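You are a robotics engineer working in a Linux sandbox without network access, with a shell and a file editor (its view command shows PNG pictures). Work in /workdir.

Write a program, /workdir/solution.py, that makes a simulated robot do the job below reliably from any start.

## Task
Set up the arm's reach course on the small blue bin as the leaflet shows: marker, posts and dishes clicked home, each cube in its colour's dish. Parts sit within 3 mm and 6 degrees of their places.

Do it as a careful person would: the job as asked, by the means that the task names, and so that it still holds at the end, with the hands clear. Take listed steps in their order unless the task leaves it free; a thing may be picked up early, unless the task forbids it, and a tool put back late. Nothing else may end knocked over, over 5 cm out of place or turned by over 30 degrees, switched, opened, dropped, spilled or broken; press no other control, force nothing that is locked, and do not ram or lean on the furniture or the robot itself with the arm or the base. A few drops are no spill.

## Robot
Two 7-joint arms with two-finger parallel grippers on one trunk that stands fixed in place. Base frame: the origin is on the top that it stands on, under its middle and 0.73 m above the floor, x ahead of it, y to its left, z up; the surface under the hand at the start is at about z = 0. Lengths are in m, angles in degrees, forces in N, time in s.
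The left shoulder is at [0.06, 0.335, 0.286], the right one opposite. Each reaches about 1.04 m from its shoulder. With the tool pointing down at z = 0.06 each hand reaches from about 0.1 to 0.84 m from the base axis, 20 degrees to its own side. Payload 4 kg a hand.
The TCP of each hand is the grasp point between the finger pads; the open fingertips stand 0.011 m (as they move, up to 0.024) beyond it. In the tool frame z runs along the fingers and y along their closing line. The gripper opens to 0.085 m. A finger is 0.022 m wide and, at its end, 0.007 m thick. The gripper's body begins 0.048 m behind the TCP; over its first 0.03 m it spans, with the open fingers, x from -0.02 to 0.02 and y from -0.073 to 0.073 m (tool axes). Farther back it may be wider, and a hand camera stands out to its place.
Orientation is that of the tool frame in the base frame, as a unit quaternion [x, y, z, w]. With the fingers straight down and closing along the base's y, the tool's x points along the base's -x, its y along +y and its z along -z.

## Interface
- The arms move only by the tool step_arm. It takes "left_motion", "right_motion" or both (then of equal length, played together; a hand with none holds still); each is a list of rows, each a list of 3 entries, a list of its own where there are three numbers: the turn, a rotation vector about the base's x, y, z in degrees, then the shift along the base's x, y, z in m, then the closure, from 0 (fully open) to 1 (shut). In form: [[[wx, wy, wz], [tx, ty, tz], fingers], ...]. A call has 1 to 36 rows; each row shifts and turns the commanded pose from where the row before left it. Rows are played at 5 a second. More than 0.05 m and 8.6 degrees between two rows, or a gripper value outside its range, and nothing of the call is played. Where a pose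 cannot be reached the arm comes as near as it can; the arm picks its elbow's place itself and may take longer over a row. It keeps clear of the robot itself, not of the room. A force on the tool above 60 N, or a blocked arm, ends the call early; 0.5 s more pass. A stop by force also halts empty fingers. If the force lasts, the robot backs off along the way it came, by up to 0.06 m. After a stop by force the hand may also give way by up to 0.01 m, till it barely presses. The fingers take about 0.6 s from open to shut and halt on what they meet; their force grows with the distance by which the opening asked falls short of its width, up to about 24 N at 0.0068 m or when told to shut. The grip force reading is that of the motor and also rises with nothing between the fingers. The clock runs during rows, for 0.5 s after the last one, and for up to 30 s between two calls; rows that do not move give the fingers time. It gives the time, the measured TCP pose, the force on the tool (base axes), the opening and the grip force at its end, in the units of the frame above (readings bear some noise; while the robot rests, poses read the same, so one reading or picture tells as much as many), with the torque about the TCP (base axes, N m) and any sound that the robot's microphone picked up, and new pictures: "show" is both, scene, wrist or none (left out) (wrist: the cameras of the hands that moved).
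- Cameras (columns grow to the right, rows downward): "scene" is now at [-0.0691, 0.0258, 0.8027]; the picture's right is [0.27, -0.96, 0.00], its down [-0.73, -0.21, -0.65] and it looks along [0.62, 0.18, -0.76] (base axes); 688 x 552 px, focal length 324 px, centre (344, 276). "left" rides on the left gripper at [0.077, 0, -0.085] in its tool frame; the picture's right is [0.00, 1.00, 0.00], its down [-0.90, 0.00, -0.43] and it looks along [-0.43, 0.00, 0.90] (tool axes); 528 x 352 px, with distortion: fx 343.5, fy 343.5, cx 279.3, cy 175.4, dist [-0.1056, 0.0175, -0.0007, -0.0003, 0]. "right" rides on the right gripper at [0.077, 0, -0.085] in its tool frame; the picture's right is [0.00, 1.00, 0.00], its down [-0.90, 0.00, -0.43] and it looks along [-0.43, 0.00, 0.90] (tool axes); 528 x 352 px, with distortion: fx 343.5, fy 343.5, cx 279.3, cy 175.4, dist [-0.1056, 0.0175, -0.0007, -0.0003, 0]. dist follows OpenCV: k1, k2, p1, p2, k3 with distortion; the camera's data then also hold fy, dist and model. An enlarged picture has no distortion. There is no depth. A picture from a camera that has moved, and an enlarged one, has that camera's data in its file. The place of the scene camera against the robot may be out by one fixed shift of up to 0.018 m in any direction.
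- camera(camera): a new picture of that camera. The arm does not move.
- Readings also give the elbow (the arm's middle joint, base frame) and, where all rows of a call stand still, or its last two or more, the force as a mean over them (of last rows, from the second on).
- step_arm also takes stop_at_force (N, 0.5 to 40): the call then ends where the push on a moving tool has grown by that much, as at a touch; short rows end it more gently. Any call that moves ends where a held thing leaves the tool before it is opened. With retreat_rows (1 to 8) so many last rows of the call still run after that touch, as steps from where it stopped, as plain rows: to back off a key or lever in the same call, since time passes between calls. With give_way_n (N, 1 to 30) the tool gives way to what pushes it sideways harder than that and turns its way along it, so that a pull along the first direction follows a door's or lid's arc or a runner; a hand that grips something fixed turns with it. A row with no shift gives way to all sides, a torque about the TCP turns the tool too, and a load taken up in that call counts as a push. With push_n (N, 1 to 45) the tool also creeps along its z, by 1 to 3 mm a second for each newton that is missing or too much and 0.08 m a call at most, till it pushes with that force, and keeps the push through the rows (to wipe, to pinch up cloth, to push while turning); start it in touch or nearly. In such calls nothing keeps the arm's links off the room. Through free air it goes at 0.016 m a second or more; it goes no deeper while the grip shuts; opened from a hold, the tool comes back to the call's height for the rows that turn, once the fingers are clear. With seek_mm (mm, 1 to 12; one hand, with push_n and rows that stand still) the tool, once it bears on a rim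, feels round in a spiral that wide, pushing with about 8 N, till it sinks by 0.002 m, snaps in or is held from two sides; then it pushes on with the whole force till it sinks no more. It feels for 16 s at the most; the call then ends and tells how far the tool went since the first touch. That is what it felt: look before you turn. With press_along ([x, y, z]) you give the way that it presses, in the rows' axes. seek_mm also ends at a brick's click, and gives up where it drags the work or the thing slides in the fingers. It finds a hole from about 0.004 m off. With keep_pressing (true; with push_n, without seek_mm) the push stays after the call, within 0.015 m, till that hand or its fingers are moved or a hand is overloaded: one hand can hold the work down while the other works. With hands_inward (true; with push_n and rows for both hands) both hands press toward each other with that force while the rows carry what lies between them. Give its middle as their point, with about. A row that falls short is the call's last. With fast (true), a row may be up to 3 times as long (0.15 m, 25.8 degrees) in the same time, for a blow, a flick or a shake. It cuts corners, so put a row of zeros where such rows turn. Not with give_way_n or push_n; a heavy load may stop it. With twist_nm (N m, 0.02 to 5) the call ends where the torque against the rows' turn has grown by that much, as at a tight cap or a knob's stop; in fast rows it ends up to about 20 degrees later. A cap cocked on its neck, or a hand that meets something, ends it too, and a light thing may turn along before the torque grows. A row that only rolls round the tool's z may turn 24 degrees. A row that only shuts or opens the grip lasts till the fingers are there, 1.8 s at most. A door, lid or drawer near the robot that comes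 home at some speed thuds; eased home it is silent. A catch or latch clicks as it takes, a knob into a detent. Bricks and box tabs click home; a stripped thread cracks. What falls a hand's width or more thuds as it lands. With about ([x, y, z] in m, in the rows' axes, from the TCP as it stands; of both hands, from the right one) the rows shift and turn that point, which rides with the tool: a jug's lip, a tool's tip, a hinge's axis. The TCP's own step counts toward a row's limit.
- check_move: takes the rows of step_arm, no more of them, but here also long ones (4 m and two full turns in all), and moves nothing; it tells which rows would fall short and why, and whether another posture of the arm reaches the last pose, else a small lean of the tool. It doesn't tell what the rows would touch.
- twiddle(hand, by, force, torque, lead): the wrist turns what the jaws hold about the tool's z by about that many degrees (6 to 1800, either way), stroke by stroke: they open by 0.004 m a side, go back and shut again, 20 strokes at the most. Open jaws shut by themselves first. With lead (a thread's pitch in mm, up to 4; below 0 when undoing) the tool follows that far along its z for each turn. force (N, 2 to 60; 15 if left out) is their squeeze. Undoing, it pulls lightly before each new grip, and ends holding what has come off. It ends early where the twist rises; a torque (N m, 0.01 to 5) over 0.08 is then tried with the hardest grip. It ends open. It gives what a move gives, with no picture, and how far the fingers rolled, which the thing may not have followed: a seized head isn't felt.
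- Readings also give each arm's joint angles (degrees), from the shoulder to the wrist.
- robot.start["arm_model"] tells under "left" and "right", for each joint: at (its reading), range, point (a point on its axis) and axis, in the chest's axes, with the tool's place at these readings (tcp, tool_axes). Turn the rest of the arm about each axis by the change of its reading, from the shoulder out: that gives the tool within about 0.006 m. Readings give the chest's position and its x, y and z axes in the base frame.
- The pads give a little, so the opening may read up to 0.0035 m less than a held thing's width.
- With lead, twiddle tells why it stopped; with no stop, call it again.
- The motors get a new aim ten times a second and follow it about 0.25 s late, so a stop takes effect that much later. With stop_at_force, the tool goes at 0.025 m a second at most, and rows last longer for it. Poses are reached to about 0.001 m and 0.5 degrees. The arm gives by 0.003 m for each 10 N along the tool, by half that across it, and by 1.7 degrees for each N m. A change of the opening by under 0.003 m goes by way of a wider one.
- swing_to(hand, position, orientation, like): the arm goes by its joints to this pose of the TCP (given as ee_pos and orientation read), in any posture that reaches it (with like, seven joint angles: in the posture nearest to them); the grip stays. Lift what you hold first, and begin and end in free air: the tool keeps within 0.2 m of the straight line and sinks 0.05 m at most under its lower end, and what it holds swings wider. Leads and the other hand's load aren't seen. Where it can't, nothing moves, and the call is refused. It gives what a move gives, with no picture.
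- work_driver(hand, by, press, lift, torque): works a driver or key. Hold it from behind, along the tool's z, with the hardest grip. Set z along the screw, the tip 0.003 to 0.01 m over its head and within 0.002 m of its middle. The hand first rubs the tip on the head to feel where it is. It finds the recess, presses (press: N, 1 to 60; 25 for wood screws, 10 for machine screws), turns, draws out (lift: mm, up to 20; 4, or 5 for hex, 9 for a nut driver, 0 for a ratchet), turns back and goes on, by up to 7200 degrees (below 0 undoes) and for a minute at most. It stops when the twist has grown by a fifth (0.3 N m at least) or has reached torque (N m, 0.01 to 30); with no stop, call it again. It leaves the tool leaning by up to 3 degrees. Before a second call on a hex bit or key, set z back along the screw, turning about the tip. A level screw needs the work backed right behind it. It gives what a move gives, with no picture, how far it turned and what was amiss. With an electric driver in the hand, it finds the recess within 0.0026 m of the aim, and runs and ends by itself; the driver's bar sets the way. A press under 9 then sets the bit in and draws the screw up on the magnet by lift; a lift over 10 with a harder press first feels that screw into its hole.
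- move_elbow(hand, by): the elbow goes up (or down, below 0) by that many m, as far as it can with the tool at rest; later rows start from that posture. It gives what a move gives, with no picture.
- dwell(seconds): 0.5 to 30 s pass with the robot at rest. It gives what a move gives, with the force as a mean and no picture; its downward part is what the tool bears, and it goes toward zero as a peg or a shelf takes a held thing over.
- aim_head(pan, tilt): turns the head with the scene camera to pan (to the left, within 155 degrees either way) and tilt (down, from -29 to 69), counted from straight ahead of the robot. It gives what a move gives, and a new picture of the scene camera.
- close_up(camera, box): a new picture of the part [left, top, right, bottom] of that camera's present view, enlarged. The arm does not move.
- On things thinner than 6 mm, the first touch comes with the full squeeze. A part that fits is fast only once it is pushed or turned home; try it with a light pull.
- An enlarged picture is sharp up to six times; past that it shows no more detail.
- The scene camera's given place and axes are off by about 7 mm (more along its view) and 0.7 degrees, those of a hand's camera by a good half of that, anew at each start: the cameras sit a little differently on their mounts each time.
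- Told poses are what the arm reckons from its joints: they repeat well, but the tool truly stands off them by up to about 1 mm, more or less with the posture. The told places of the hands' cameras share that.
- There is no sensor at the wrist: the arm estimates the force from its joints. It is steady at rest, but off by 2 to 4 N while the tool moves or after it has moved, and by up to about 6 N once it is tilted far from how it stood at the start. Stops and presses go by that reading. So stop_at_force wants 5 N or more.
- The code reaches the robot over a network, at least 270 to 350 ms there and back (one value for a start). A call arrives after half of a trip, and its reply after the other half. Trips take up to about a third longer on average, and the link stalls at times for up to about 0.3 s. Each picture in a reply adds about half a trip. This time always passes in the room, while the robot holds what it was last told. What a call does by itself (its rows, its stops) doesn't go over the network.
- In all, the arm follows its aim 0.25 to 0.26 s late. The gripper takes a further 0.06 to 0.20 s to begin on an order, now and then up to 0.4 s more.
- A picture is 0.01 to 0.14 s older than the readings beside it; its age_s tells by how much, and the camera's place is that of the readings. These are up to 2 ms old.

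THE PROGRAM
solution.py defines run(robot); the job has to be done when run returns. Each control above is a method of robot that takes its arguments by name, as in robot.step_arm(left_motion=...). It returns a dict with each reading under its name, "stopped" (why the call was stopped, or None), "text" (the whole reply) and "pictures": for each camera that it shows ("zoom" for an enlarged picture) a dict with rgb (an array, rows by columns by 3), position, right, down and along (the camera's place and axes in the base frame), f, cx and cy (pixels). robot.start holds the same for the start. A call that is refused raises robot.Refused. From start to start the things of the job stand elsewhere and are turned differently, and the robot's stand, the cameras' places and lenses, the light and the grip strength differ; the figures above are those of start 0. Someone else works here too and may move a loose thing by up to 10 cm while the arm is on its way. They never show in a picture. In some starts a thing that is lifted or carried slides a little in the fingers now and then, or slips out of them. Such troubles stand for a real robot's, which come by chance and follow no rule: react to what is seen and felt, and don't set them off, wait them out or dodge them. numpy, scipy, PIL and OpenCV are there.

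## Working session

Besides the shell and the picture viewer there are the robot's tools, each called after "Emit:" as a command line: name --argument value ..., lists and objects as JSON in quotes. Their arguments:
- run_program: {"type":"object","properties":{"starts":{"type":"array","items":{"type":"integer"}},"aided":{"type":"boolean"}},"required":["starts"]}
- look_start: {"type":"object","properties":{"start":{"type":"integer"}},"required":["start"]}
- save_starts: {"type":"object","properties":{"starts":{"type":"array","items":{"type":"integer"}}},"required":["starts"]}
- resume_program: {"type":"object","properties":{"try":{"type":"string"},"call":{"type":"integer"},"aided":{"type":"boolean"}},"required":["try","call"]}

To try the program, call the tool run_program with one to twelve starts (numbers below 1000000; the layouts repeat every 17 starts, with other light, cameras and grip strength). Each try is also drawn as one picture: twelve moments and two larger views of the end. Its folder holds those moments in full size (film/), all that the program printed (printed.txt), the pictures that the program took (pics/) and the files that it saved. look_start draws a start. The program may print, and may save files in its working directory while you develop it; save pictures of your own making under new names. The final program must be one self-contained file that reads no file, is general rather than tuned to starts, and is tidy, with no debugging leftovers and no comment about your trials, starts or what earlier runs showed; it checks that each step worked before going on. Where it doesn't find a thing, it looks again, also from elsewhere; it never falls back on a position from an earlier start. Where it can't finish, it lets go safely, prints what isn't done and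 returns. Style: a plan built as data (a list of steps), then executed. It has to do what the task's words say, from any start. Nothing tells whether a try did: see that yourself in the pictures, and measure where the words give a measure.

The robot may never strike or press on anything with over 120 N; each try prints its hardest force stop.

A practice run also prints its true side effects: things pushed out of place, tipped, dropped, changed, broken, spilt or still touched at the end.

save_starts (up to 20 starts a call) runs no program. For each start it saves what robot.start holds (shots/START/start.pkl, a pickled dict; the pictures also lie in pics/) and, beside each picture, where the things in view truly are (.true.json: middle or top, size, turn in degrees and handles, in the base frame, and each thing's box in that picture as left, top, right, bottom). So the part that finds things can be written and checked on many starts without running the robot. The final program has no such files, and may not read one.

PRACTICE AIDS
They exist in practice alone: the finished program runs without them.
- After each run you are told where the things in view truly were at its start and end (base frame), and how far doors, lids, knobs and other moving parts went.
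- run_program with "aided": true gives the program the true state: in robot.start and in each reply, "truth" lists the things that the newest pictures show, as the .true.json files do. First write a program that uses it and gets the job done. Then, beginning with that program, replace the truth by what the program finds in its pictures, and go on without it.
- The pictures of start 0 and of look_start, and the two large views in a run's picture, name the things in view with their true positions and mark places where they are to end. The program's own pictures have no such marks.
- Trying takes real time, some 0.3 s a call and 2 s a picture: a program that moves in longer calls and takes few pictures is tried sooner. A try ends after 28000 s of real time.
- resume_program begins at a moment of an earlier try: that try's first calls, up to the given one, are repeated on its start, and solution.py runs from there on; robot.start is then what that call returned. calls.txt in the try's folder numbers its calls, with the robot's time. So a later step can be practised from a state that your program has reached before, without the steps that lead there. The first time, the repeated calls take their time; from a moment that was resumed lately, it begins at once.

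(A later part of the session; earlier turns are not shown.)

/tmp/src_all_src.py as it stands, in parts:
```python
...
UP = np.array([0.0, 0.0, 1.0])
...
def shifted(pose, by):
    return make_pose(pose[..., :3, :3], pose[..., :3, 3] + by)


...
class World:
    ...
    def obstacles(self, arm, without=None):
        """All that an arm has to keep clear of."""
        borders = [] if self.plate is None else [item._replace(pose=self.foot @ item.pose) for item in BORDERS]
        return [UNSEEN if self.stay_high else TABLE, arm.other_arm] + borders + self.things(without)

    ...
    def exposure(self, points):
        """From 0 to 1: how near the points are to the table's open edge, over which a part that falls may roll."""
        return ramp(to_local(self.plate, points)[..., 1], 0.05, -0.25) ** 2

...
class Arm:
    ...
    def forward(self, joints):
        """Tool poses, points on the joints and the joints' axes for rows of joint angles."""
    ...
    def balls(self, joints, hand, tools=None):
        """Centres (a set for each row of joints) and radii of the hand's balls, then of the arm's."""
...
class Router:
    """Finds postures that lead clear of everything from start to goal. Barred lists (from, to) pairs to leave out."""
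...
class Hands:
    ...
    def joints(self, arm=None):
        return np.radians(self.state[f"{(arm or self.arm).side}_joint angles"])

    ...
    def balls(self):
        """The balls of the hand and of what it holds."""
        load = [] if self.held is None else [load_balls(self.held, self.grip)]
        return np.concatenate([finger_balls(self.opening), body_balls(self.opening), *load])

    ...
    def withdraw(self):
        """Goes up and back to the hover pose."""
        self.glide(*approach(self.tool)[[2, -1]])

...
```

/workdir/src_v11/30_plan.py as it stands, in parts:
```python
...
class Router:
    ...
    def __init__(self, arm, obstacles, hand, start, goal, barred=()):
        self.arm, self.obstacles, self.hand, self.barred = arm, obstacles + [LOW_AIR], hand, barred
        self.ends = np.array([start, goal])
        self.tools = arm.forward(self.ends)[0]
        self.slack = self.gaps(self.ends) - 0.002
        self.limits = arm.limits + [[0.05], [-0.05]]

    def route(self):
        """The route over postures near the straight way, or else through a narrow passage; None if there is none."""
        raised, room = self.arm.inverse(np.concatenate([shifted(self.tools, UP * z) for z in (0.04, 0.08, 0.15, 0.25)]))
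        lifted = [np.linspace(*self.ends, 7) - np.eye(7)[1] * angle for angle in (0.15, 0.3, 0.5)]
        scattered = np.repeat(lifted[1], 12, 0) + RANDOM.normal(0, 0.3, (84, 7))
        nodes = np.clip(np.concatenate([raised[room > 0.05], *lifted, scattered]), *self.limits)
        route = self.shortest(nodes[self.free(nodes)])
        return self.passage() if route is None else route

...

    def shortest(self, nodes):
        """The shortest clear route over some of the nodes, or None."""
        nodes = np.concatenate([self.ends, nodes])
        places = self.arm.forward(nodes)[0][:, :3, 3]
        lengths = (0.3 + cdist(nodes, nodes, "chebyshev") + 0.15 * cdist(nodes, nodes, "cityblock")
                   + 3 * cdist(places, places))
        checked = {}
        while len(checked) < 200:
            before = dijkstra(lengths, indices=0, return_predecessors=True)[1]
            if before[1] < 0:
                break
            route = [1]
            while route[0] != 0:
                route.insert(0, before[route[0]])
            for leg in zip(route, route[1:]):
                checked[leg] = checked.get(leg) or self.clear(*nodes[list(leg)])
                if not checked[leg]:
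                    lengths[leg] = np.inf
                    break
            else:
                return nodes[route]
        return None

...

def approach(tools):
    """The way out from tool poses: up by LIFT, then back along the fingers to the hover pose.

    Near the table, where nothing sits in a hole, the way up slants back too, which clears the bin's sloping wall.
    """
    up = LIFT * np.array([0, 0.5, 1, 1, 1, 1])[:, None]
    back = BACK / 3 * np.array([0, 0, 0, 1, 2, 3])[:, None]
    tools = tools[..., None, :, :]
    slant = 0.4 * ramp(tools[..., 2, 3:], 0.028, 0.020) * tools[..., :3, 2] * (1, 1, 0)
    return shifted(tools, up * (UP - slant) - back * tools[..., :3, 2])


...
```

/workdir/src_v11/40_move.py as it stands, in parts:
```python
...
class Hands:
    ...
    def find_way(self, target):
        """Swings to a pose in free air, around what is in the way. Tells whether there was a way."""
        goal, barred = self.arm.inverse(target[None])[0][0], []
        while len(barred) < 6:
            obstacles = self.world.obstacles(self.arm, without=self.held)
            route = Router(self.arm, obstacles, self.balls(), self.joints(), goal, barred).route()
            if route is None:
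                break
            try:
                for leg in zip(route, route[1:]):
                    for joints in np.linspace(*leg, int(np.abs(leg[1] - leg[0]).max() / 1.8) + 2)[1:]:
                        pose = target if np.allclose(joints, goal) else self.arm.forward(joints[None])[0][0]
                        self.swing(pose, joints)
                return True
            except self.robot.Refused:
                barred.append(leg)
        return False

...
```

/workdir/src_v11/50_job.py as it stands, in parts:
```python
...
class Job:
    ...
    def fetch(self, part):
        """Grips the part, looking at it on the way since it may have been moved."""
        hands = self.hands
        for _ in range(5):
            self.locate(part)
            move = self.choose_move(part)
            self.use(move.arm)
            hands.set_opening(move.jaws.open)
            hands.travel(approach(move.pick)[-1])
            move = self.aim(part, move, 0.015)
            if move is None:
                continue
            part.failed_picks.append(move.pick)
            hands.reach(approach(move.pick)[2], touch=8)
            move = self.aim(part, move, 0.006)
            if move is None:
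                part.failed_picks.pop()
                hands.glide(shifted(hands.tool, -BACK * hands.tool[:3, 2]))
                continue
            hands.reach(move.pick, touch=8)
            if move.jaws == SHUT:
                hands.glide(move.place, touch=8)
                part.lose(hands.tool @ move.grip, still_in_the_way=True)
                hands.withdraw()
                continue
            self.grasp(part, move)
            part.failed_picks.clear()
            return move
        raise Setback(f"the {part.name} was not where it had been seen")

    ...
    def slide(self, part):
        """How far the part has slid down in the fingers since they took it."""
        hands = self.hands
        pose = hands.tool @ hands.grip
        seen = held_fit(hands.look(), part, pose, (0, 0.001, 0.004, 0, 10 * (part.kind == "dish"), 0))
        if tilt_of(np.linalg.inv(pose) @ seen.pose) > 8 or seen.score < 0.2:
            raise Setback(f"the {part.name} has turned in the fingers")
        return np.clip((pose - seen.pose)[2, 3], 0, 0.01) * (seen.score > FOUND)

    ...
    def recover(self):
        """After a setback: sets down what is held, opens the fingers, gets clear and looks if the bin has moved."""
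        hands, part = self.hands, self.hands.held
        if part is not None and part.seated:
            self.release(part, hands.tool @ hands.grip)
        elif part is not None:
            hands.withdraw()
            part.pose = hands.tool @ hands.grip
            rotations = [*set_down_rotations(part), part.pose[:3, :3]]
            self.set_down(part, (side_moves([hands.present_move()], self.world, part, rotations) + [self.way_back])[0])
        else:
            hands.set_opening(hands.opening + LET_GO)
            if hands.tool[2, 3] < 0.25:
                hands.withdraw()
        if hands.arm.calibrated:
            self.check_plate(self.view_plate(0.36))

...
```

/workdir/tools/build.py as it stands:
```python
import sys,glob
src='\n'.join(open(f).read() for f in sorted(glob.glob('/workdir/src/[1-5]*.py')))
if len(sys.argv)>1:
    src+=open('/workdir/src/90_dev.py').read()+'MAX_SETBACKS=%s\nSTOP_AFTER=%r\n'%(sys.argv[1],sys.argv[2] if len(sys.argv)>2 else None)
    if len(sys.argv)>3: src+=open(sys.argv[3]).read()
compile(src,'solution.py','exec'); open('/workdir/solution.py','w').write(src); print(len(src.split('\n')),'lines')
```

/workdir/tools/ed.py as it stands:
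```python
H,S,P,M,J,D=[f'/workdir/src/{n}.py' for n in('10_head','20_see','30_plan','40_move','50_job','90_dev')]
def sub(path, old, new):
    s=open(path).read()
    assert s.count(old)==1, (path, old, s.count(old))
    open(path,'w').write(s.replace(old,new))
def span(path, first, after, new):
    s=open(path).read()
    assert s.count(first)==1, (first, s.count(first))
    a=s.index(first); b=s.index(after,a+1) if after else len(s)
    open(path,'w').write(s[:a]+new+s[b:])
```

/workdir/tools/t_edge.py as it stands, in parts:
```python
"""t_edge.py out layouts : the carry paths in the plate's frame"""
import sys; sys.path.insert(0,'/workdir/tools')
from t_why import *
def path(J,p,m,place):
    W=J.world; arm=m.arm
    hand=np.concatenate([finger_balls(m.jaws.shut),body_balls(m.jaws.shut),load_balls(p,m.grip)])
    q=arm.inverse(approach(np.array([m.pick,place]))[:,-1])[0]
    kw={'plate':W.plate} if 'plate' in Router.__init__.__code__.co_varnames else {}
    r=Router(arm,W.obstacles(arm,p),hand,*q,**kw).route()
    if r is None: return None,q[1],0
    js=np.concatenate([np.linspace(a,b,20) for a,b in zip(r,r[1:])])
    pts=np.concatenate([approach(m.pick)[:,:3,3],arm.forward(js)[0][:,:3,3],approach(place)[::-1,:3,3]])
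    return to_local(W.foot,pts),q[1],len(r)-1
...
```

View /workdir/view/a.png

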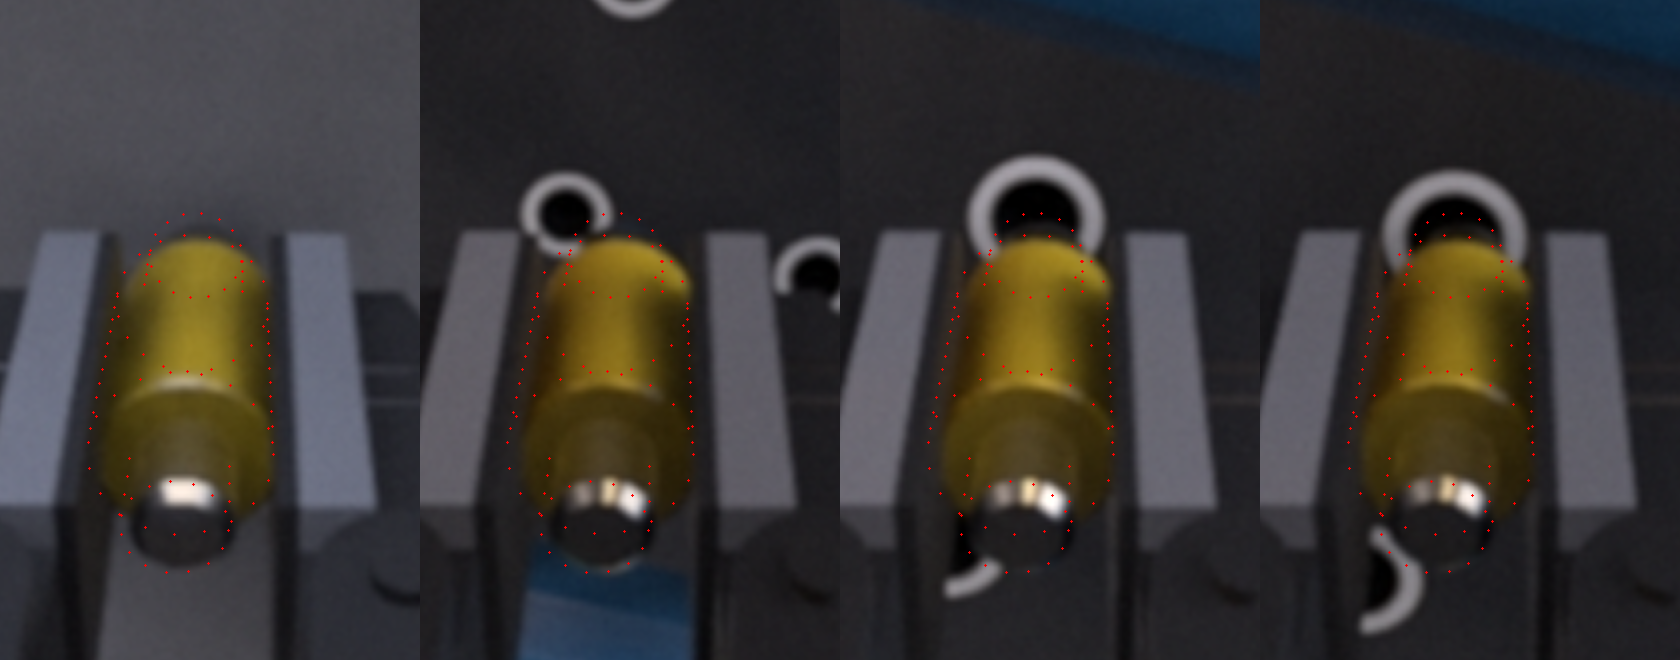

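```bash
cd /workdir && cat > /tmp/ed2.py <<'E'
import sys; sys.path.insert(0,'/workdir/tools')
from ed import *
sub(J,'''        """How far the part has slid down in the fingers since they took it."""''',
'''        """How far the part has slid down in the fingers since they took it; 0 if they hide too much of it."""''')
sub(J,'''> 8 or seen.score < 0.2:''','''> 8 or 0 < seen.score < 0.2:''')
sub(J,'''            hands.withdraw()
            part.pose = hands.tool @ hands.grip
''','''            part.pose = hands.tool @ hands.grip
''')
sub(P,'''        self.limits = arm.limits + [[0.05], [-0.05]]
''','''        self.limits = arm.limits + [[0.05], [-0.05]]
        self.detours = [UP * z for z in (0.04, 0.08, 0.15, 0.25)]
''')
sub(P,'''shifted(self.tools, UP * z) for z in (0.04, 0.08, 0.15, 0.25)]))''','''shifted(self.tools, detour) for detour in self.detours]))''')
sub(P,'''    def shortest(self, nodes):
        """The shortest clear route over some of the nodes, or None."""
        nodes = np.concatenate([self.ends, nodes])
        places = self.arm.forward(nodes)[0][:, :3, 3]
        lengths = (0.3 + cdist(nodes, nodes, "chebyshev") + 0.15 * cdist(nodes, nodes, "cityblock")
                   + 3 * cdist(places, places))
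        checked = {}
''','''    def lengths(self, nodes):
        """What it costs to go from each of the nodes to each other."""
        places = self.arm.forward(nodes)[0][:, :3, 3]
        return (0.3 + cdist(nodes, nodes, "chebyshev") + 0.15 * cdist(nodes, nodes, "cityblock")
                + 3 * cdist(places, places))

    def shortest(self, nodes):
        """The shortest clear route over some of the nodes, or None."""
        nodes = np.concatenate([self.ends, nodes])
        lengths, checked = self.lengths(nodes), {}
''')
sub(P,'''def approach(tools):''','''class LoadRouter(Router):
    """A router for a hand that holds a part. It keeps that away from the table's edge, and low while it is near."""

    def __init__(self, world, *arguments):
        super().__init__(*arguments)
        self.world = world
        self.detours += [detour + inward * world.plate[:3, 1] for detour in (0 * UP, *self.detours[:3])
                         for inward in (0.06, 0.12, 0.18)]

    def lengths(self, nodes):
        halfway = (nodes[:, None] + nodes) / 2
        places = self.arm.forward(halfway.reshape(-1, 7))[0][:, :3, 3].reshape(len(nodes), -1, 3)
        risks, ends = self.world.exposure(places) * np.maximum(places[..., 2], 0), places.diagonal().T
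        mean_risks = (4 * risks + risks.diagonal() + risks.diagonal()[:, None]) / 6
        return super().lengths(nodes) + 200 * cdist(ends, ends) * mean_risks


def approach(tools):''')
sub(M,'''            obstacles = self.world.obstacles(self.arm, without=self.held)
            route = Router(self.arm, obstacles, self.balls(), self.joints(), goal, barred).route()
''','''            task = (self.arm, self.world.obstacles(self.arm, without=self.held), self.balls(), self.joints(), goal, barred)
            route = (Router(*task) if self.held is None else LoadRouter(self.world, *task)).route()
''')
sub(M,'''            task = (self.arm, self.world.obstacles(self.arm, without=self.held), self.balls(), self.joints(), goal, barred)
''','''            obstacles = self.world.obstacles(self.arm, without=self.held)
            task = (self.arm, obstacles, self.balls(), self.joints(), goal, barred)
''')
s=open('/workdir/tools/t_edge.py').read()
s=s.replace("""    r=Router(arm,W.obstacles(arm,p),hand,*q,**kw).route()""","""    t0=time.time(); r=(LoadRouter(W,arm,W.obstacles(arm,p),hand,*q) if 'LoadRouter' in globals() else Router(arm,W.obstacles(arm,p),hand,*q)).route()
    if time.time()-t0>1.5: print('slow',p.name,round(time.time()-t0,1))""")
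open('/workdir/tools/t_edge.py','w').write(s)
E
python3 /tmp/ed2.py; export OMP_NUM_THREADS=1; python3 tools/t_edge.py /tmp/e2a.pkl 0 1 2 3 4 5 6 7 8 > /tmp/o1 2>&1 & sleep 1; cd /workdir; OMP_NUM_THREADS=1 python3 tools/t_edge.py /tmp/e2b.pkl 9 10 11 12 13 14 15 16 > /tmp/o2 2>&1; wait; cat /tmp/o1 /tmp/o2; python3 tools/p_edge.py e1 e2
```

```text
0: yp -15>-17(z13) gc -19>-19(z4) 8s
1: sm -21>-24(z13) pc -17>-17(z4) 6s
2: 7s
slow yellow cube 5.2
3: od -21>-22(z13) 20s
4: od -15>-15(z3) pc -17>-17(z4) 9s
5: yp -18>-18(z4) 7s
6: sm -17>-17(z4) 8s
7: od -21>-21(z3) 6s
8: od -15>-15(z3) 7s
9: od -15>-15(z3) 8s
10: 9s
11: pc -17>-17(z4) 6s
12: yp -13>-15(z14) 8s
13: 11s
14: od -17>-17(z3) 14s
15: od -16>-16(z3) 7s
16: sm -21>-21(z14) 10s
e1 227 [(-0.15, 17), (-0.17, 10), (-0.19, 4), (-0.21, 3)] legs 1.53 cost 0.95 side 8 top 0.298
e2 227 [(-0.15, 17), (-0.17, 10), (-0.19, 4), (-0.21, 3)] legs 1.67 cost 0.95 side 8 top 0.298
e1 exposure sum 23.14 mean 0.102
e2 exposure sum 18.98 mean 0.084
```

View /workdir/view/a.png

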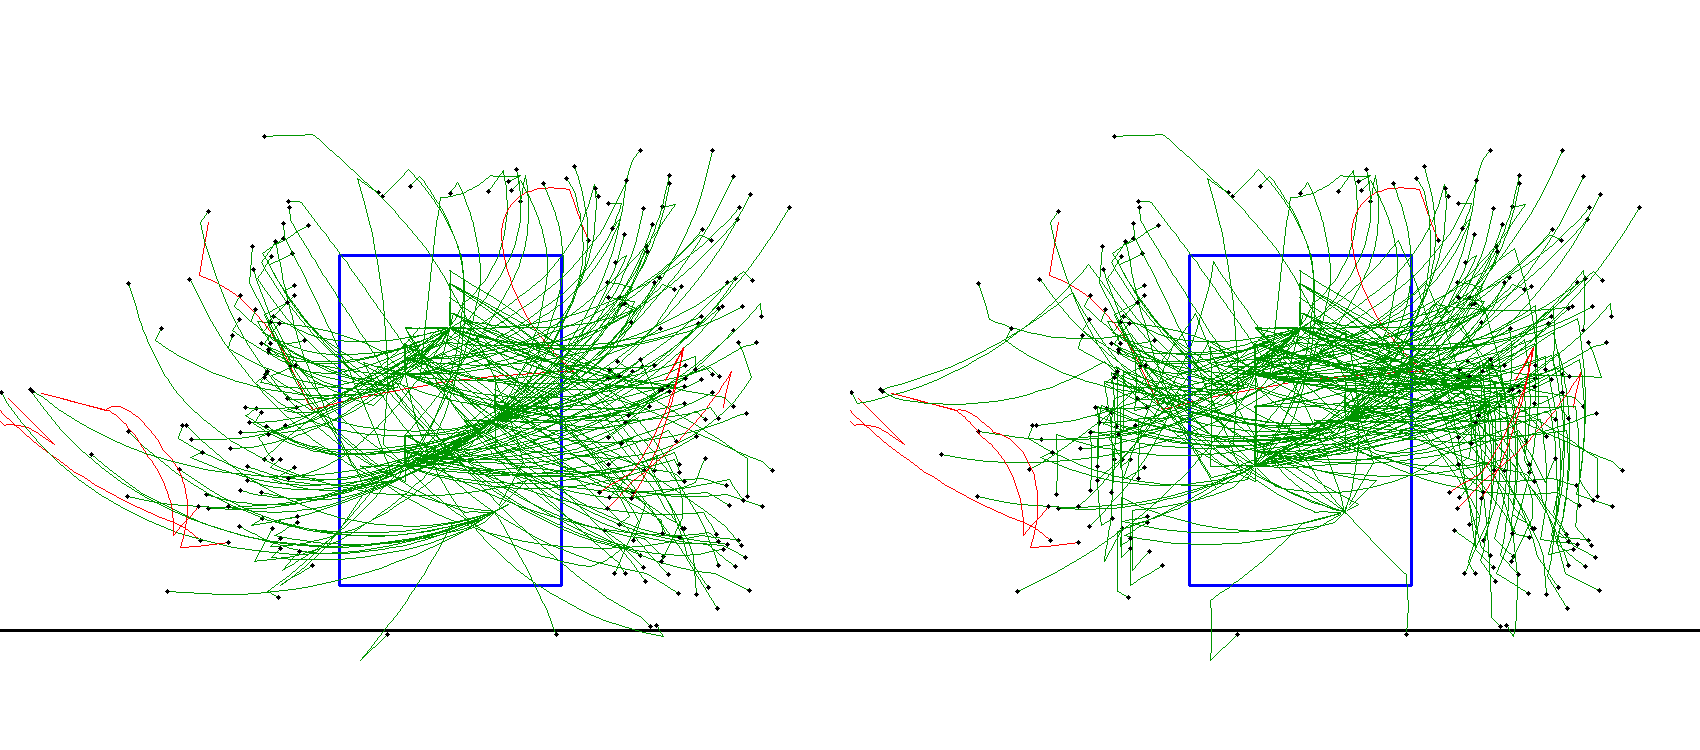

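```bash
cd /workdir && python3 tools/build.py && python3 tools/unused.py; awk 'length>120' solution.py; wc -l solution.py; diff view/solution_v11.py solution.py
```

```text
2256 lines
unused def run
edges unused local eye
2255 solution.py
1089a1090
>         self.detours = [UP * z for z in (0.04, 0.08, 0.15, 0.25)]
1093c1094
<         raised, room = self.arm.inverse(np.concatenate([shifted(self.tools, UP * z) for z in (0.04, 0.08, 0.15, 0.25)]))
---
>         raised, room = self.arm.inverse(np.concatenate([shifted(self.tools, detour) for detour in self.detours]))
1111a1113,1118
>     def lengths(self, nodes):
>         """What it costs to go from each of the nodes to each other."""
>         places = self.arm.forward(nodes)[0][:, :3, 3]
>         return (0.3 + cdist(nodes, nodes, "chebyshev") + 0.15 * cdist(nodes, nodes, "cityblock")
>                 + 3 * cdist(places, places))
> 
1115,1118c1122
<         places = self.arm.forward(nodes)[0][:, :3, 3]
<         lengths = (0.3 + cdist(nodes, nodes, "chebyshev") + 0.15 * cdist(nodes, nodes, "cityblock")
<                    + 3 * cdist(places, places))
<         checked = {}
---
>         lengths, checked = self.lengths(nodes), {}
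1162a1167,1183
> class LoadRouter(Router):
>     """A router for a hand that holds a part. It keeps that away from the table's edge, and low while it is near."""
> 
>     def __init__(self, world, *arguments):
>         super().__init__(*arguments)
>         self.world = world
>         self.detours += [detour + inward * world.plate[:3, 1] for detour in (0 * UP, *self.detours[:3])
>                          for inward in (0.06, 0.12, 0.18)]
> 
>     def lengths(self, nodes):
>         halfway = (nodes[:, None] + nodes) / 2
>         places = self.arm.forward(halfway.reshape(-1, 7))[0][:, :3, 3].reshape(len(nodes), -1, 3)
>         risks, ends = self.world.exposure(places) * np.maximum(places[..., 2], 0), places.diagonal().T
>         mean_risks = (4 * risks + risks.diagonal() + risks.diagonal()[:, None]) / 6
>         return super().lengths(nodes) + 200 * cdist(ends, ends) * mean_risks
> 
> 
1568c1589,1590
<             route = Router(self.arm, obstacles, self.balls(), self.joints(), goal, barred).route()
---
>             task = (self.arm, obstacles, self.balls(), self.joints(), goal, barred)
>             route = (Router(*task) if self.held is None else LoadRouter(self.world, *task)).route()
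1976c1998
<         """How far the part has slid down in the fingers since they took it."""
---
>         """How far the part has slid down in the fingers since they took it; 0 if they hide too much of it."""
1980c2002
<         if tilt_of(np.linalg.inv(pose) @ seen.pose) > 8 or seen.score < 0.2:
---
>         if tilt_of(np.linalg.inv(pose) @ seen.pose) > 8 or 0 < seen.score < 0.2:
2162d2183
<             hands.withdraw()
```

```bash
cd /workdir && cp solution.py view/solution_v12.py && rm -rf src_v12 && cp -r src src_v12 && sed -n 1760,2256p solution.py
```

```text
                shown = view.shows(view.project(corners), 5) & ~hidden(fixtures, corners, view.eye)
                weights[(shown | covered).all(1) & (np.linalg.norm(cells - view.eye, axis=1) < 0.6)] *= 0.04

    def notice(self, view, target=None):
        """Brings the loose parts up to date with a view. Where two claim one spot, the newer or better fit has it."""
        world = self.world
        loose = [part for part in (world.holder, *world.parts.values()) if not part.home]
        fits = {part: self.track(view, part, 0.55 if part is target else 0.85) for part in loose}
        for part in loose:
            known = min(part.score, max(fits[part] + 0.07, SURE)) if part is target else part.score
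            if known < (0.9 if target is None else CERTAIN if part is target else SURE) and not part.seated:
                seen, propped = spot(view, world, part, world.fixtures(without=part))
                if seen.score > max(known + 0.03, FOUND):
                    part.assume(seen.pose, seen.score, propped)
                    fits[part] = seen.score
        placed = sorted((part for part in world.parts.values() if part.pose is not None),
                        key=lambda part: (part.seated, max(fits.get(part, 0), SURE), part.score))
        for worse, better in itertools.combinations(placed, 2):
            if worse.pose is not None and not worse.seated and (worse.overlaps(better) or better.overlaps(worse)):
                worse.forget()
        world.table_spots += [part.middle for part in placed if part.sure]

    def track(self, view, part, plain):
        """Measures a known part anew and tells how well it fits. It is gone if missing from a plain enough view.

        A seated part keeps the pose from its check, which has the better views.
        """
        if part.score == 0 or np.linalg.norm(part.middle - view.eye) > 0.55:
            return 0.0
        obstacles = self.world.things(without=part)
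        share = visible_share(view, part, part.pose, obstacles)
        if share < plain - 0.15:
            return 0.0
        seen = (seated_fit if part.seated else follow)(view, self.world, part, obstacles)
        if seen.score > FOLLOWED:
            part.pose = part.pose if part.seated else seen.pose
            part.score = max(part.score, seen.score * seen.alone, FOLLOWED)
            part.lead = max(part.lead, seen.lead)
        elif share > plain and part.sure:
            part.lose(part.pose, still_in_the_way=True)
        elif share > plain:
            part.forget()
        return seen.score * seen.alone

    def confirm(self, part):
        """Looks at a doubtful sighting from above and from two sides. It holds if one view agrees, or is dropped."""
        pose, propped, middle, looked = part.pose, part.propped, part.middle, False
        for distance, side in ((0.22, 0), (0.26, 1), (0.32, -1)):
            part.assume(pose, FOLLOWED, propped)
            facing = unit(UP + side * self.world.plate[:3, 1])
            view = self.hands.look_at(middle, distance, (middle + 0.005 * UP)[None], facing=facing)
            if view is not None:
                looked = True
                self.notice(view, part)
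                if part.score > CERTAIN or (part.score > FOUND and np.linalg.norm(part.middle - middle) < 0.015):
                    part.score = max(part.score, SURE)
                    return
        part.forget(pose if looked else None)

    def locate(self, part):
        """Makes sure of a part's pose. If that isn't known, it looks where the part was last, then farther around."""
        if 0 < part.score < SURE:
            self.confirm(part)
        hopeful = part.vain_searches < 5
        if hopeful and not part.sure and part.strayed:
            self.search([part], part.last_place, 0.15, 6)
        for arm in sorted(self.hands.arms, key=lambda arm: arm is not self.hands.arm):
            if hopeful and not part.sure:
                self.use(arm)
                self.search([part], self.world.plate[:3, 3], 0.45, 10)
        if not part.sure:
            part.vain_searches += 1
            part.ruled_out.clear()
            part.last_place = part.last_place if part.strayed else self.world.plate[:3, 3]
            raise Setback(f"the {part.name} was not found")

    # Putting a part in its place

    def install(self, part):
        """Puts a part in its place, if what carries it is there. One that ends well off the middle is set right."""
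        if part.home or not (part.base is None or part.base.home):
            return
        self.inspected = False
        part.attempts += 1
        for allowed in TOLERANCE * np.array([0.5, 0.6, 0.75, 1]):
            self.take(part)
            self.seat(part)
            if self.check(part, self.hands.look(), allowed):
                return
        raise Setback(f"the {part.name} is not home")

    def take(self, part):
        """Gets the part into a grip that fits its place, setting it down on the way where that is needed."""
        for _ in range(4):
            move = self.fetch(part)
            if move.place is None:
                return
            self.set_down(part, move)
        raise Setback(f"the {part.name} could not be taken so that it fits")

    def choose_move(self, part):
        """The best way to take the part. It has a place only where the part first has to be set down elsewhere."""
        move = self.onward_move(part, part.pose, part.propped) or self.clearing_move(part, square_picks)
        if move is None or (move.cost > AWKWARD and part.failed_picks):
            moves = filter(None, [move, self.clearing_move(part, rough_picks, end_picks)])
            move = min(moves, key=lambda each: each.cost, default=None)
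            if move is None or move.cost > AWKWARD:
                move = self.shoving_move(part) or move
        if move is not None:
            return move
        for other in self.world.parts.values():
            if other.score == 0:
                other.forget()
        if part.score > SURE:
            part.lose(part.pose, still_in_the_way=True)
        else:
            part.forget(part.pose)
        raise Setback(f"the {part.name} cannot be reached")

    def onward_move(self, part, pose, propped=False):
        """The move that takes an upright part from a pose to its place, or sets another more upright; or None."""
        world, picks = self.world, self.picks(part, pose, square_picks)
        if tilt_of(pose) < 10 and not propped:
            move = direct_move(picks, world, part)
            return move and move._replace(place=None)
        moves = side_moves(picks, world, part, set_down_rotations(part, tilt_of(pose) - 25))
        return next((move for move in moves[:6] if can_carry(move, world, part)), None)

    def clearing_move(self, part, *finders):
        """A move that sets the part down elsewhere as it is, if possible where it can be taken onward; or None."""
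        moves = side_moves(self.picks(part, part.pose, *finders), self.world, part, [part.pose[:3, :3]])
        first = None
        for move in (move for move in moves[:24:2] if can_carry(move, self.world, part)):
            if self.onward_move(part, move.place @ move.grip):
                return move
            first = first or move
        return first

    def shoving_move(self, part):
        """A push that leaves the part where it can be gripped, or else in more room than it has now; or None."""
        things, around = self.world.things(without=part), turn("z", np.radians(np.arange(0, 360, 30))) @ (0.1, 0, 0.08)
        best, best_room = None, gap(things, part.middle + around).mean()
        for move in self.picks(part, part.pose, shoves):
            pose = move.place @ move.grip
            if self.picks(part, pose, square_picks):
                return move
            room = gap(things, to_world(pose, part.shape.middle) + around).mean()
            best, best_room = (move, room) if room > best_room + 0.001 else (best, best_room)
        return best

    def picks(self, part, pose, *finders):
        """The finders' ways to take a part with either arm; changing arms counts against a way."""
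        hands, picks = self.hands, []
        for arm in hands.arms:
            extra = 0 if arm is hands.arm else 1.5 if arm.calibrated else 2.5
            picks += [pick._replace(cost=pick.cost + extra)
                      for finder in finders for pick in finder(arm, self.world, part, hands.joints(arm), pose)]
        return sorted(picks, key=lambda pick: pick.cost)

    def fetch(self, part):
        """Grips the part, looking at it on the way since it may have been moved."""
        hands = self.hands
        for _ in range(5):
            self.locate(part)
            move = self.choose_move(part)
            self.use(move.arm)
            hands.set_opening(move.jaws.open)
            hands.travel(approach(move.pick)[-1])
            move = self.aim(part, move, 0.015)
            if move is None:
                continue
            part.failed_picks.append(move.pick)
            hands.reach(approach(move.pick)[2], touch=8)
            move = self.aim(part, move, 0.006)
            if move is None:
                part.failed_picks.pop()
                hands.glide(shifted(hands.tool, -BACK * hands.tool[:3, 2]))
                continue
            hands.reach(move.pick, touch=8)
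            if move.jaws == SHUT:
                hands.glide(move.place, touch=8)
                part.lose(hands.tool @ move.grip, still_in_the_way=True)
                hands.withdraw()
                continue
            self.grasp(part, move)
            part.failed_picks.clear()
            return move
        raise Setback(f"the {part.name} was not where it had been seen")

    def grasp(self, part, move):
        """Shuts the fingers. A grip that is to take the part to its place has to have its very width."""
        hands = self.hands
        hands.set_opening(0)
        if hands.opening < 0.004 or (move.place is None and not -0.005 < hands.opening - part.width < 0.004):
            part.lose(part.pose, still_in_the_way=True)
            raise Setback(f"the fingers missed the {part.name}")
        hands.held, hands.grip = part, np.linalg.inv(hands.tool) @ move.pick @ move.grip
        hands.grip[1, 3] = move.grip[1, 3] + np.median(hands.arm.grip_middles)
        self.way_back = move._replace(place=hands.tool, grip=hands.grip)
        if move.place is None and not part.seated:
            self.note_grip(part)

    def aim(self, part, move, limit):
        """Looks at the part and corrects the move; None if the part is off by more than limit or hemmed in.

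        A move that only takes the part aside may do without a small correction for which there is no room.
        """
        before, view = part.pose, self.hands.look()
        if part.strayed:
            self.check_plate(view)
        self.notice(view, part)
        if not part.sure:
            part.failed_picks.append(move.pick)
            return None
        change = part.pose @ np.linalg.inv(before)
        shift = np.linalg.norm((change @ move.pick - move.pick)[:3, 3])
        if shift > limit or np.trace(change[:3, :3]) < 2.9:
            return None
        loose = move.place is not None and shift < 0.004
        for pick, leeway in [(change @ move.pick, 0.002)] + [(move.pick, 0.003)] * int(loose):
            if can_serve(move._replace(pick=pick), self.world, part, leeway):
                return move._replace(pick=pick)
        return None

    def note_grip(self, part):
        """Measures where the part sits in the fingers before it is lifted, and makes sure of its colour."""
        hands = self.hands
        seen = held_fit(hands.look(), part, hands.tool @ hands.grip, (0.003, 0.001, 0, 0, 0, 0))
        if seen.tint < 0.3:
            hands.held = None
            part.forget(part.pose)
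            raise Setback(f"what the fingers took is not the {part.name}")
        if seen.score > 0.5:
            hands.grip = np.linalg.inv(hands.tool) @ seen.pose
            hands.arm.grip_middles.append(hands.grip[1, 3])
            hands.grip[1, 3] = np.median(hands.arm.grip_middles)

    def slide(self, part):
        """How far the part has slid down in the fingers since they took it; 0 if they hide too much of it."""
        hands = self.hands
        pose = hands.tool @ hands.grip
        seen = held_fit(hands.look(), part, pose, (0, 0.001, 0.004, 0, 10 * (part.kind == "dish"), 0))
        if tilt_of(np.linalg.inv(pose) @ seen.pose) > 8 or 0 < seen.score < 0.2:
            raise Setback(f"the {part.name} has turned in the fingers")
        return np.clip((pose - seen.pose)[2, 3], 0, 0.01) * (seen.score > FOUND)

    def set_down(self, part, move):
        """Carries the held part to the move's place on the table and leaves it there."""
        hands = self.hands
        hands.withdraw()
        hands.travel(approach(move.place)[-1])
        if not hands.glide(approach(move.place)[2], shifted(move.place, 0.008 * UP), touch=6):
            hands.push(move.place, FEEL)
        self.release(part, move.place @ move.grip)

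    def release(self, part, pose):
        hands = self.hands
        part.assume(pose, FOLLOWED)
        part.last_place, hands.held = part.middle, None
        hands.set_opening(max(part.width, hands.opening) + LET_GO)
        hands.withdraw()

    def seat(self, part):
        """Takes the held part to its place, puts it in, moves it to the middle of its play and lets go."""
        hands = self.hands
        if not part.seated:
            hands.withdraw()
            self.put_in(part, self.line_up(part))
        place = self.tool_for(part, self.world.goal(part), hands.tool)
        if np.hypot(*(place - hands.tool)[:2, 3]) > 0.001 or np.abs(place - hands.tool)[:3, :3].max() > 0.03:
            hands.glide(shifted(place, (hands.tool - place)[2, 3] * UP), touch=8, pace=0.002)
            hands.push(hands.tool, FEEL if part.kind == "cube" else CLICK)
        self.release(part, hands.tool @ hands.grip)

    def tool_for(self, part, pose, like):
        """The tool pose nearest to like that has the held part at a pose."""
        tools = spun(part, pose) @ np.linalg.inv(self.hands.grip)
        best = tools[np.einsum("nij,ij->n", tools[:, :3, :3], like[:3, :3]).argmax()]
        if isinstance(part.shape, Round):
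            spin = yaw_of(like[:3, :3] @ best[:3, :3].T)
            best = pose @ make_pose(turn("z", spin)) @ np.linalg.inv(pose) @ best
        return best

    def line_up(self, part):
        """Brings the held part just over its place. Gives the tool's pose for the part at home.

        Where too few of the plate's holes show on the way in, the plate is checked from higher up first.
        """
        hands, world, checked = self.hands, self.world, False
        for _ in range(3):
            moves = place_options(hands.present_move(), world, part, spun(part, world.landing(part)))
            if not moves:
                break
            hands.travel(approach(moves[0].place)[-1])
            view = hands.look()
            if not self.check_plate(view) and not checked:
                checked = self.check_plate(self.view_plate(0.36))
                continue
            if part.base is not None:
                self.measure(part.base, view, Obstacle(part.shape, hands.tool @ hands.grip, 0, False), least=0.8)
            place = self.realign(part, moves[0].place)
            if place is None:
                continue
            hands.reach(approach(place)[2], shifted(place, (part.entry + 0.010) * UP), touch=8)
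            self.check_plate(hands.look())
            place = self.realign(part, place)
            if place is not None:
                return place
            hands.withdraw()
        raise Setback(f"the {part.name} cannot be lined up with its place")

    def realign(self, part, place):
        """Corrects the place by what is now known of the course; None if it is out of reach from here."""
        hands, world = self.hands, self.world
        if hands.opening < part.width - 0.004:
            raise Setback(f"the {part.name} has slid to its thin end")
        corrected = self.tool_for(part, world.landing(part), place)
        move = hands.present_move()._replace(pick=corrected, jaws=jaws_for(part.width))
        near = np.hypot(*(corrected - place)[:2, 3]) < 0.02
        return corrected if near and can_serve(move, world, part, 0.0015) else None

    def put_in(self, part, place):
        """Lowers the part into its seat and clicks it home. While it meets the rim, it is lifted and tried anew."""
        hands = self.hands
        sideways = np.array([np.cross(place[:3, 1], UP), place[:3, 1]]) * (1, 1, 0)
        rim, entered = part.entry, part.entry - 0.003
        for tried, nudge in enumerate(NUDGES):
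            aim = shifted(place, nudge @ sideways)
            over = shifted(aim, (rim + 0.004) * UP)
            hands.glide(shifted(hands.tool, max((over - hands.tool)[2, 3], 0) * UP), over, touch=12)
            hands.push(aim, FEEL if not part.pegged else PROBE if tried else CLICK)
            height = (hands.tool - aim)[2, 3]
            rim = max(rim, height)
            if not part.seated and (height < entered or height - self.slide(part) < entered):
                self.press_home(part, aim)
            if part.seated:
                hands.grip = np.linalg.inv(shifted(aim, (hands.tool - aim)[2, 3] * UP)) @ place @ hands.grip
                return
            place = self.aim_anew(part, place)
        raise Setback(f"the {part.name} does not go into its seat")

    def aim_anew(self, part, place):
        """Corrects the place while the part rests on the rim. The bin may have moved, and a dish in the fingers."""
        hands, view = self.hands, self.hands.look()
        self.check_plate(view)
        landing, pose = self.world.landing(part), hands.tool @ hands.grip
        if part.kind == "dish":
            resting = shifted(pose, ((landing - pose)[2, 3] + part.entry) * UP)
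            seen = held_fit(view, part, resting, (0.004, 0.001, 0, 0, 3, 0))
            if seen.score > SURE:
                hands.grip = np.linalg.inv(hands.tool) @ shifted(pose, (seen.pose - pose)[:3, 3] * (1, 1, 0))
        return self.tool_for(part, landing, place)

    def press_home(self, part, place):
        """Presses a part that has entered its seat till it is heard to click. A cube just lies there.

        A post that had strayed and goes all the way down without a click is taken to be upside down.
        """
        hands = self.hands
        part.seated = part.kind == "cube"
        for force in (CLICK, STIFF):
            if not part.seated:
                hands.push(place, force)
        if part.seated or not part.pegged or (hands.tool - place)[2, 3] > 0.004:
            return
        if hands.tool[2, 3] - finger_reach(part.width) < PLATE_TOP + 0.003:
            self.grip_higher(part)
            hands.push(place, STIFF)
        if not part.seated:
            if part.kind == "post" and part.strayed:
                hands.grip = part.flipped(hands.grip)
            raise Setback(f"the {part.name} does not click")

    def grip_higher(self, part):
        """Takes a new grip on a part that stands in its hole, since the fingertips have met the plate."""
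        hands = self.hands
        hands.set_opening(part.width + LET_GO)
        hands.glide(shifted(hands.tool, 0.006 * UP))
        hands.set_opening(0)

    def measure(self, part, view, *covers, least=FOUND):
        """Measures a part at its place; tells whether the view shows it there."""
        obstacles = self.world.things(without=part) + list(covers)
        if visible_share(view, part, self.world.landing(part), obstacles) < 0.4:
            return False
        seen = seated_fit(view, self.world, part, obstacles)
        if seen.score < least:
            return False
        part.pose, part.score = seen.pose, max(seen.score, SURE)
        return True

    def sits(self, part, view, allowed=TOLERANCE):
        """Whether the part is within the allowed shift of its place; None if the view doesn't show it seated."""
        if part.seated and self.measure(part, view, least=SURE if part.kind == "cube" else FOUND):
            return bool((np.array(self.world.offset(part)) < (allowed, TURN_TOLERANCE)).all())
        return None

    def check(self, part, view=None, allowed=TOLERANCE):
        """Looks whether the part sits in its place: in the view given, and if need be from other sides."""
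        hands, tools, verdicts = self.hands, [], []
        while True not in verdicts and len(tools) < (2 if False in verdicts else 3):
            if view is None:
                middle = to_world(self.world.goal(part), part.shape.middle)
                view = hands.look_at(middle, 0.22, (middle + 0.02 * UP)[None], earlier=tools)
            tools.append(hands.tool)
            if view is not None:
                self.check_plate(view)
                verdicts.append(self.sits(part, view, allowed))
            view = None
        part.home = True in verdicts
        if part.home:
            return True
        if False not in verdicts:
            part.lose(part.pose, still_in_the_way=True)
        elif part.kind == "cube" and tilt_of(part.pose) > TURN_TOLERANCE / 2:
            part.seated = False
        return False

    def recover(self):
        """After a setback: sets down what is held, opens the fingers, gets clear and looks if the bin has moved."""
        hands, part = self.hands, self.hands.held
        if part is not None and part.seated:
            self.release(part, hands.tool @ hands.grip)
        elif part is not None:
            part.pose = hands.tool @ hands.grip
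            rotations = [*set_down_rotations(part), part.pose[:3, :3]]
            self.set_down(part, (side_moves([hands.present_move()], self.world, part, rotations) + [self.way_back])[0])
        else:
            hands.set_opening(hands.opening + LET_GO)
            if hands.tool[2, 3] < 0.25:
                hands.withdraw()
        if hands.arm.calibrated:
            self.check_plate(self.view_plate(0.36))

    # Finishing

    def inspect(self):
        """Looks over the course if it has changed. A part not seen in place gets a closer look, as does its base."""
        world = self.world
        placed = [part for part in world.parts.values() if part.home]
        if self.inspected:
            return
        view = self.view_plate(0.31)
        self.check_plate(view)
        for part in placed:
            if not any(other.base is part for other in placed) and not self.sits(part, view):
                while part is not None and not self.check(part) and not part.seated:
                    part = part.base
        self.inspected = True

    def park(self):
        self.hands.park()


Step = namedtuple("Step", "title action arguments tries essential")


def build_plan(parts):
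    """The leaflet's steps in their order. Within a step, a part that failed is tried again after the others."""
    def placing(kind, tries):
        return [Step(f"put in the {part.name}", Job.install, (part,), tries, False)
                for part in parts.values() if part.kind == kind]

    kinds = ("marker", "post", "dish", "cube")
    building = [step for kind in kinds for step in placing(kind, 4) + placing(kind, 3)]
    mending = [Step("inspect the course", Job.inspect, (), 2, False),
               *(step for kind in kinds for step in placing(kind, 3))]
    return [Step("find the bin", Job.find_bin, (), 2, True),
            Step("find the leaflet's stand", Job.find_leaflet, (), 2, True),
            Step("find the parts", Job.find_parts, (), 2, True),
            *building, *mending, *mending,
            Step("take the hand away", Job.park, (), 2, False)]


def execute(job, step):
    """Carries out a step, recovering after each setback. Tells whether it worked."""
    for _ in range(step.tries):
        try:
            step.action(job, *step.arguments)
            return True
        except Exception as trouble:
            print(f"{step.title}: {trouble}")
        try:
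            job.recover()
        except Exception as trouble:
            print(f"getting clear: {trouble}")
    return False


def run(robot):
    job = Job(robot)
    for step in build_plan(job.world.parts):
        if not execute(job, step) and step.essential:
            break
    missing = [part.name for part in job.world.parts.values() if not part.home]
    print("Not done: " + ", ".join(missing) if missing else "The course is set up.")
```

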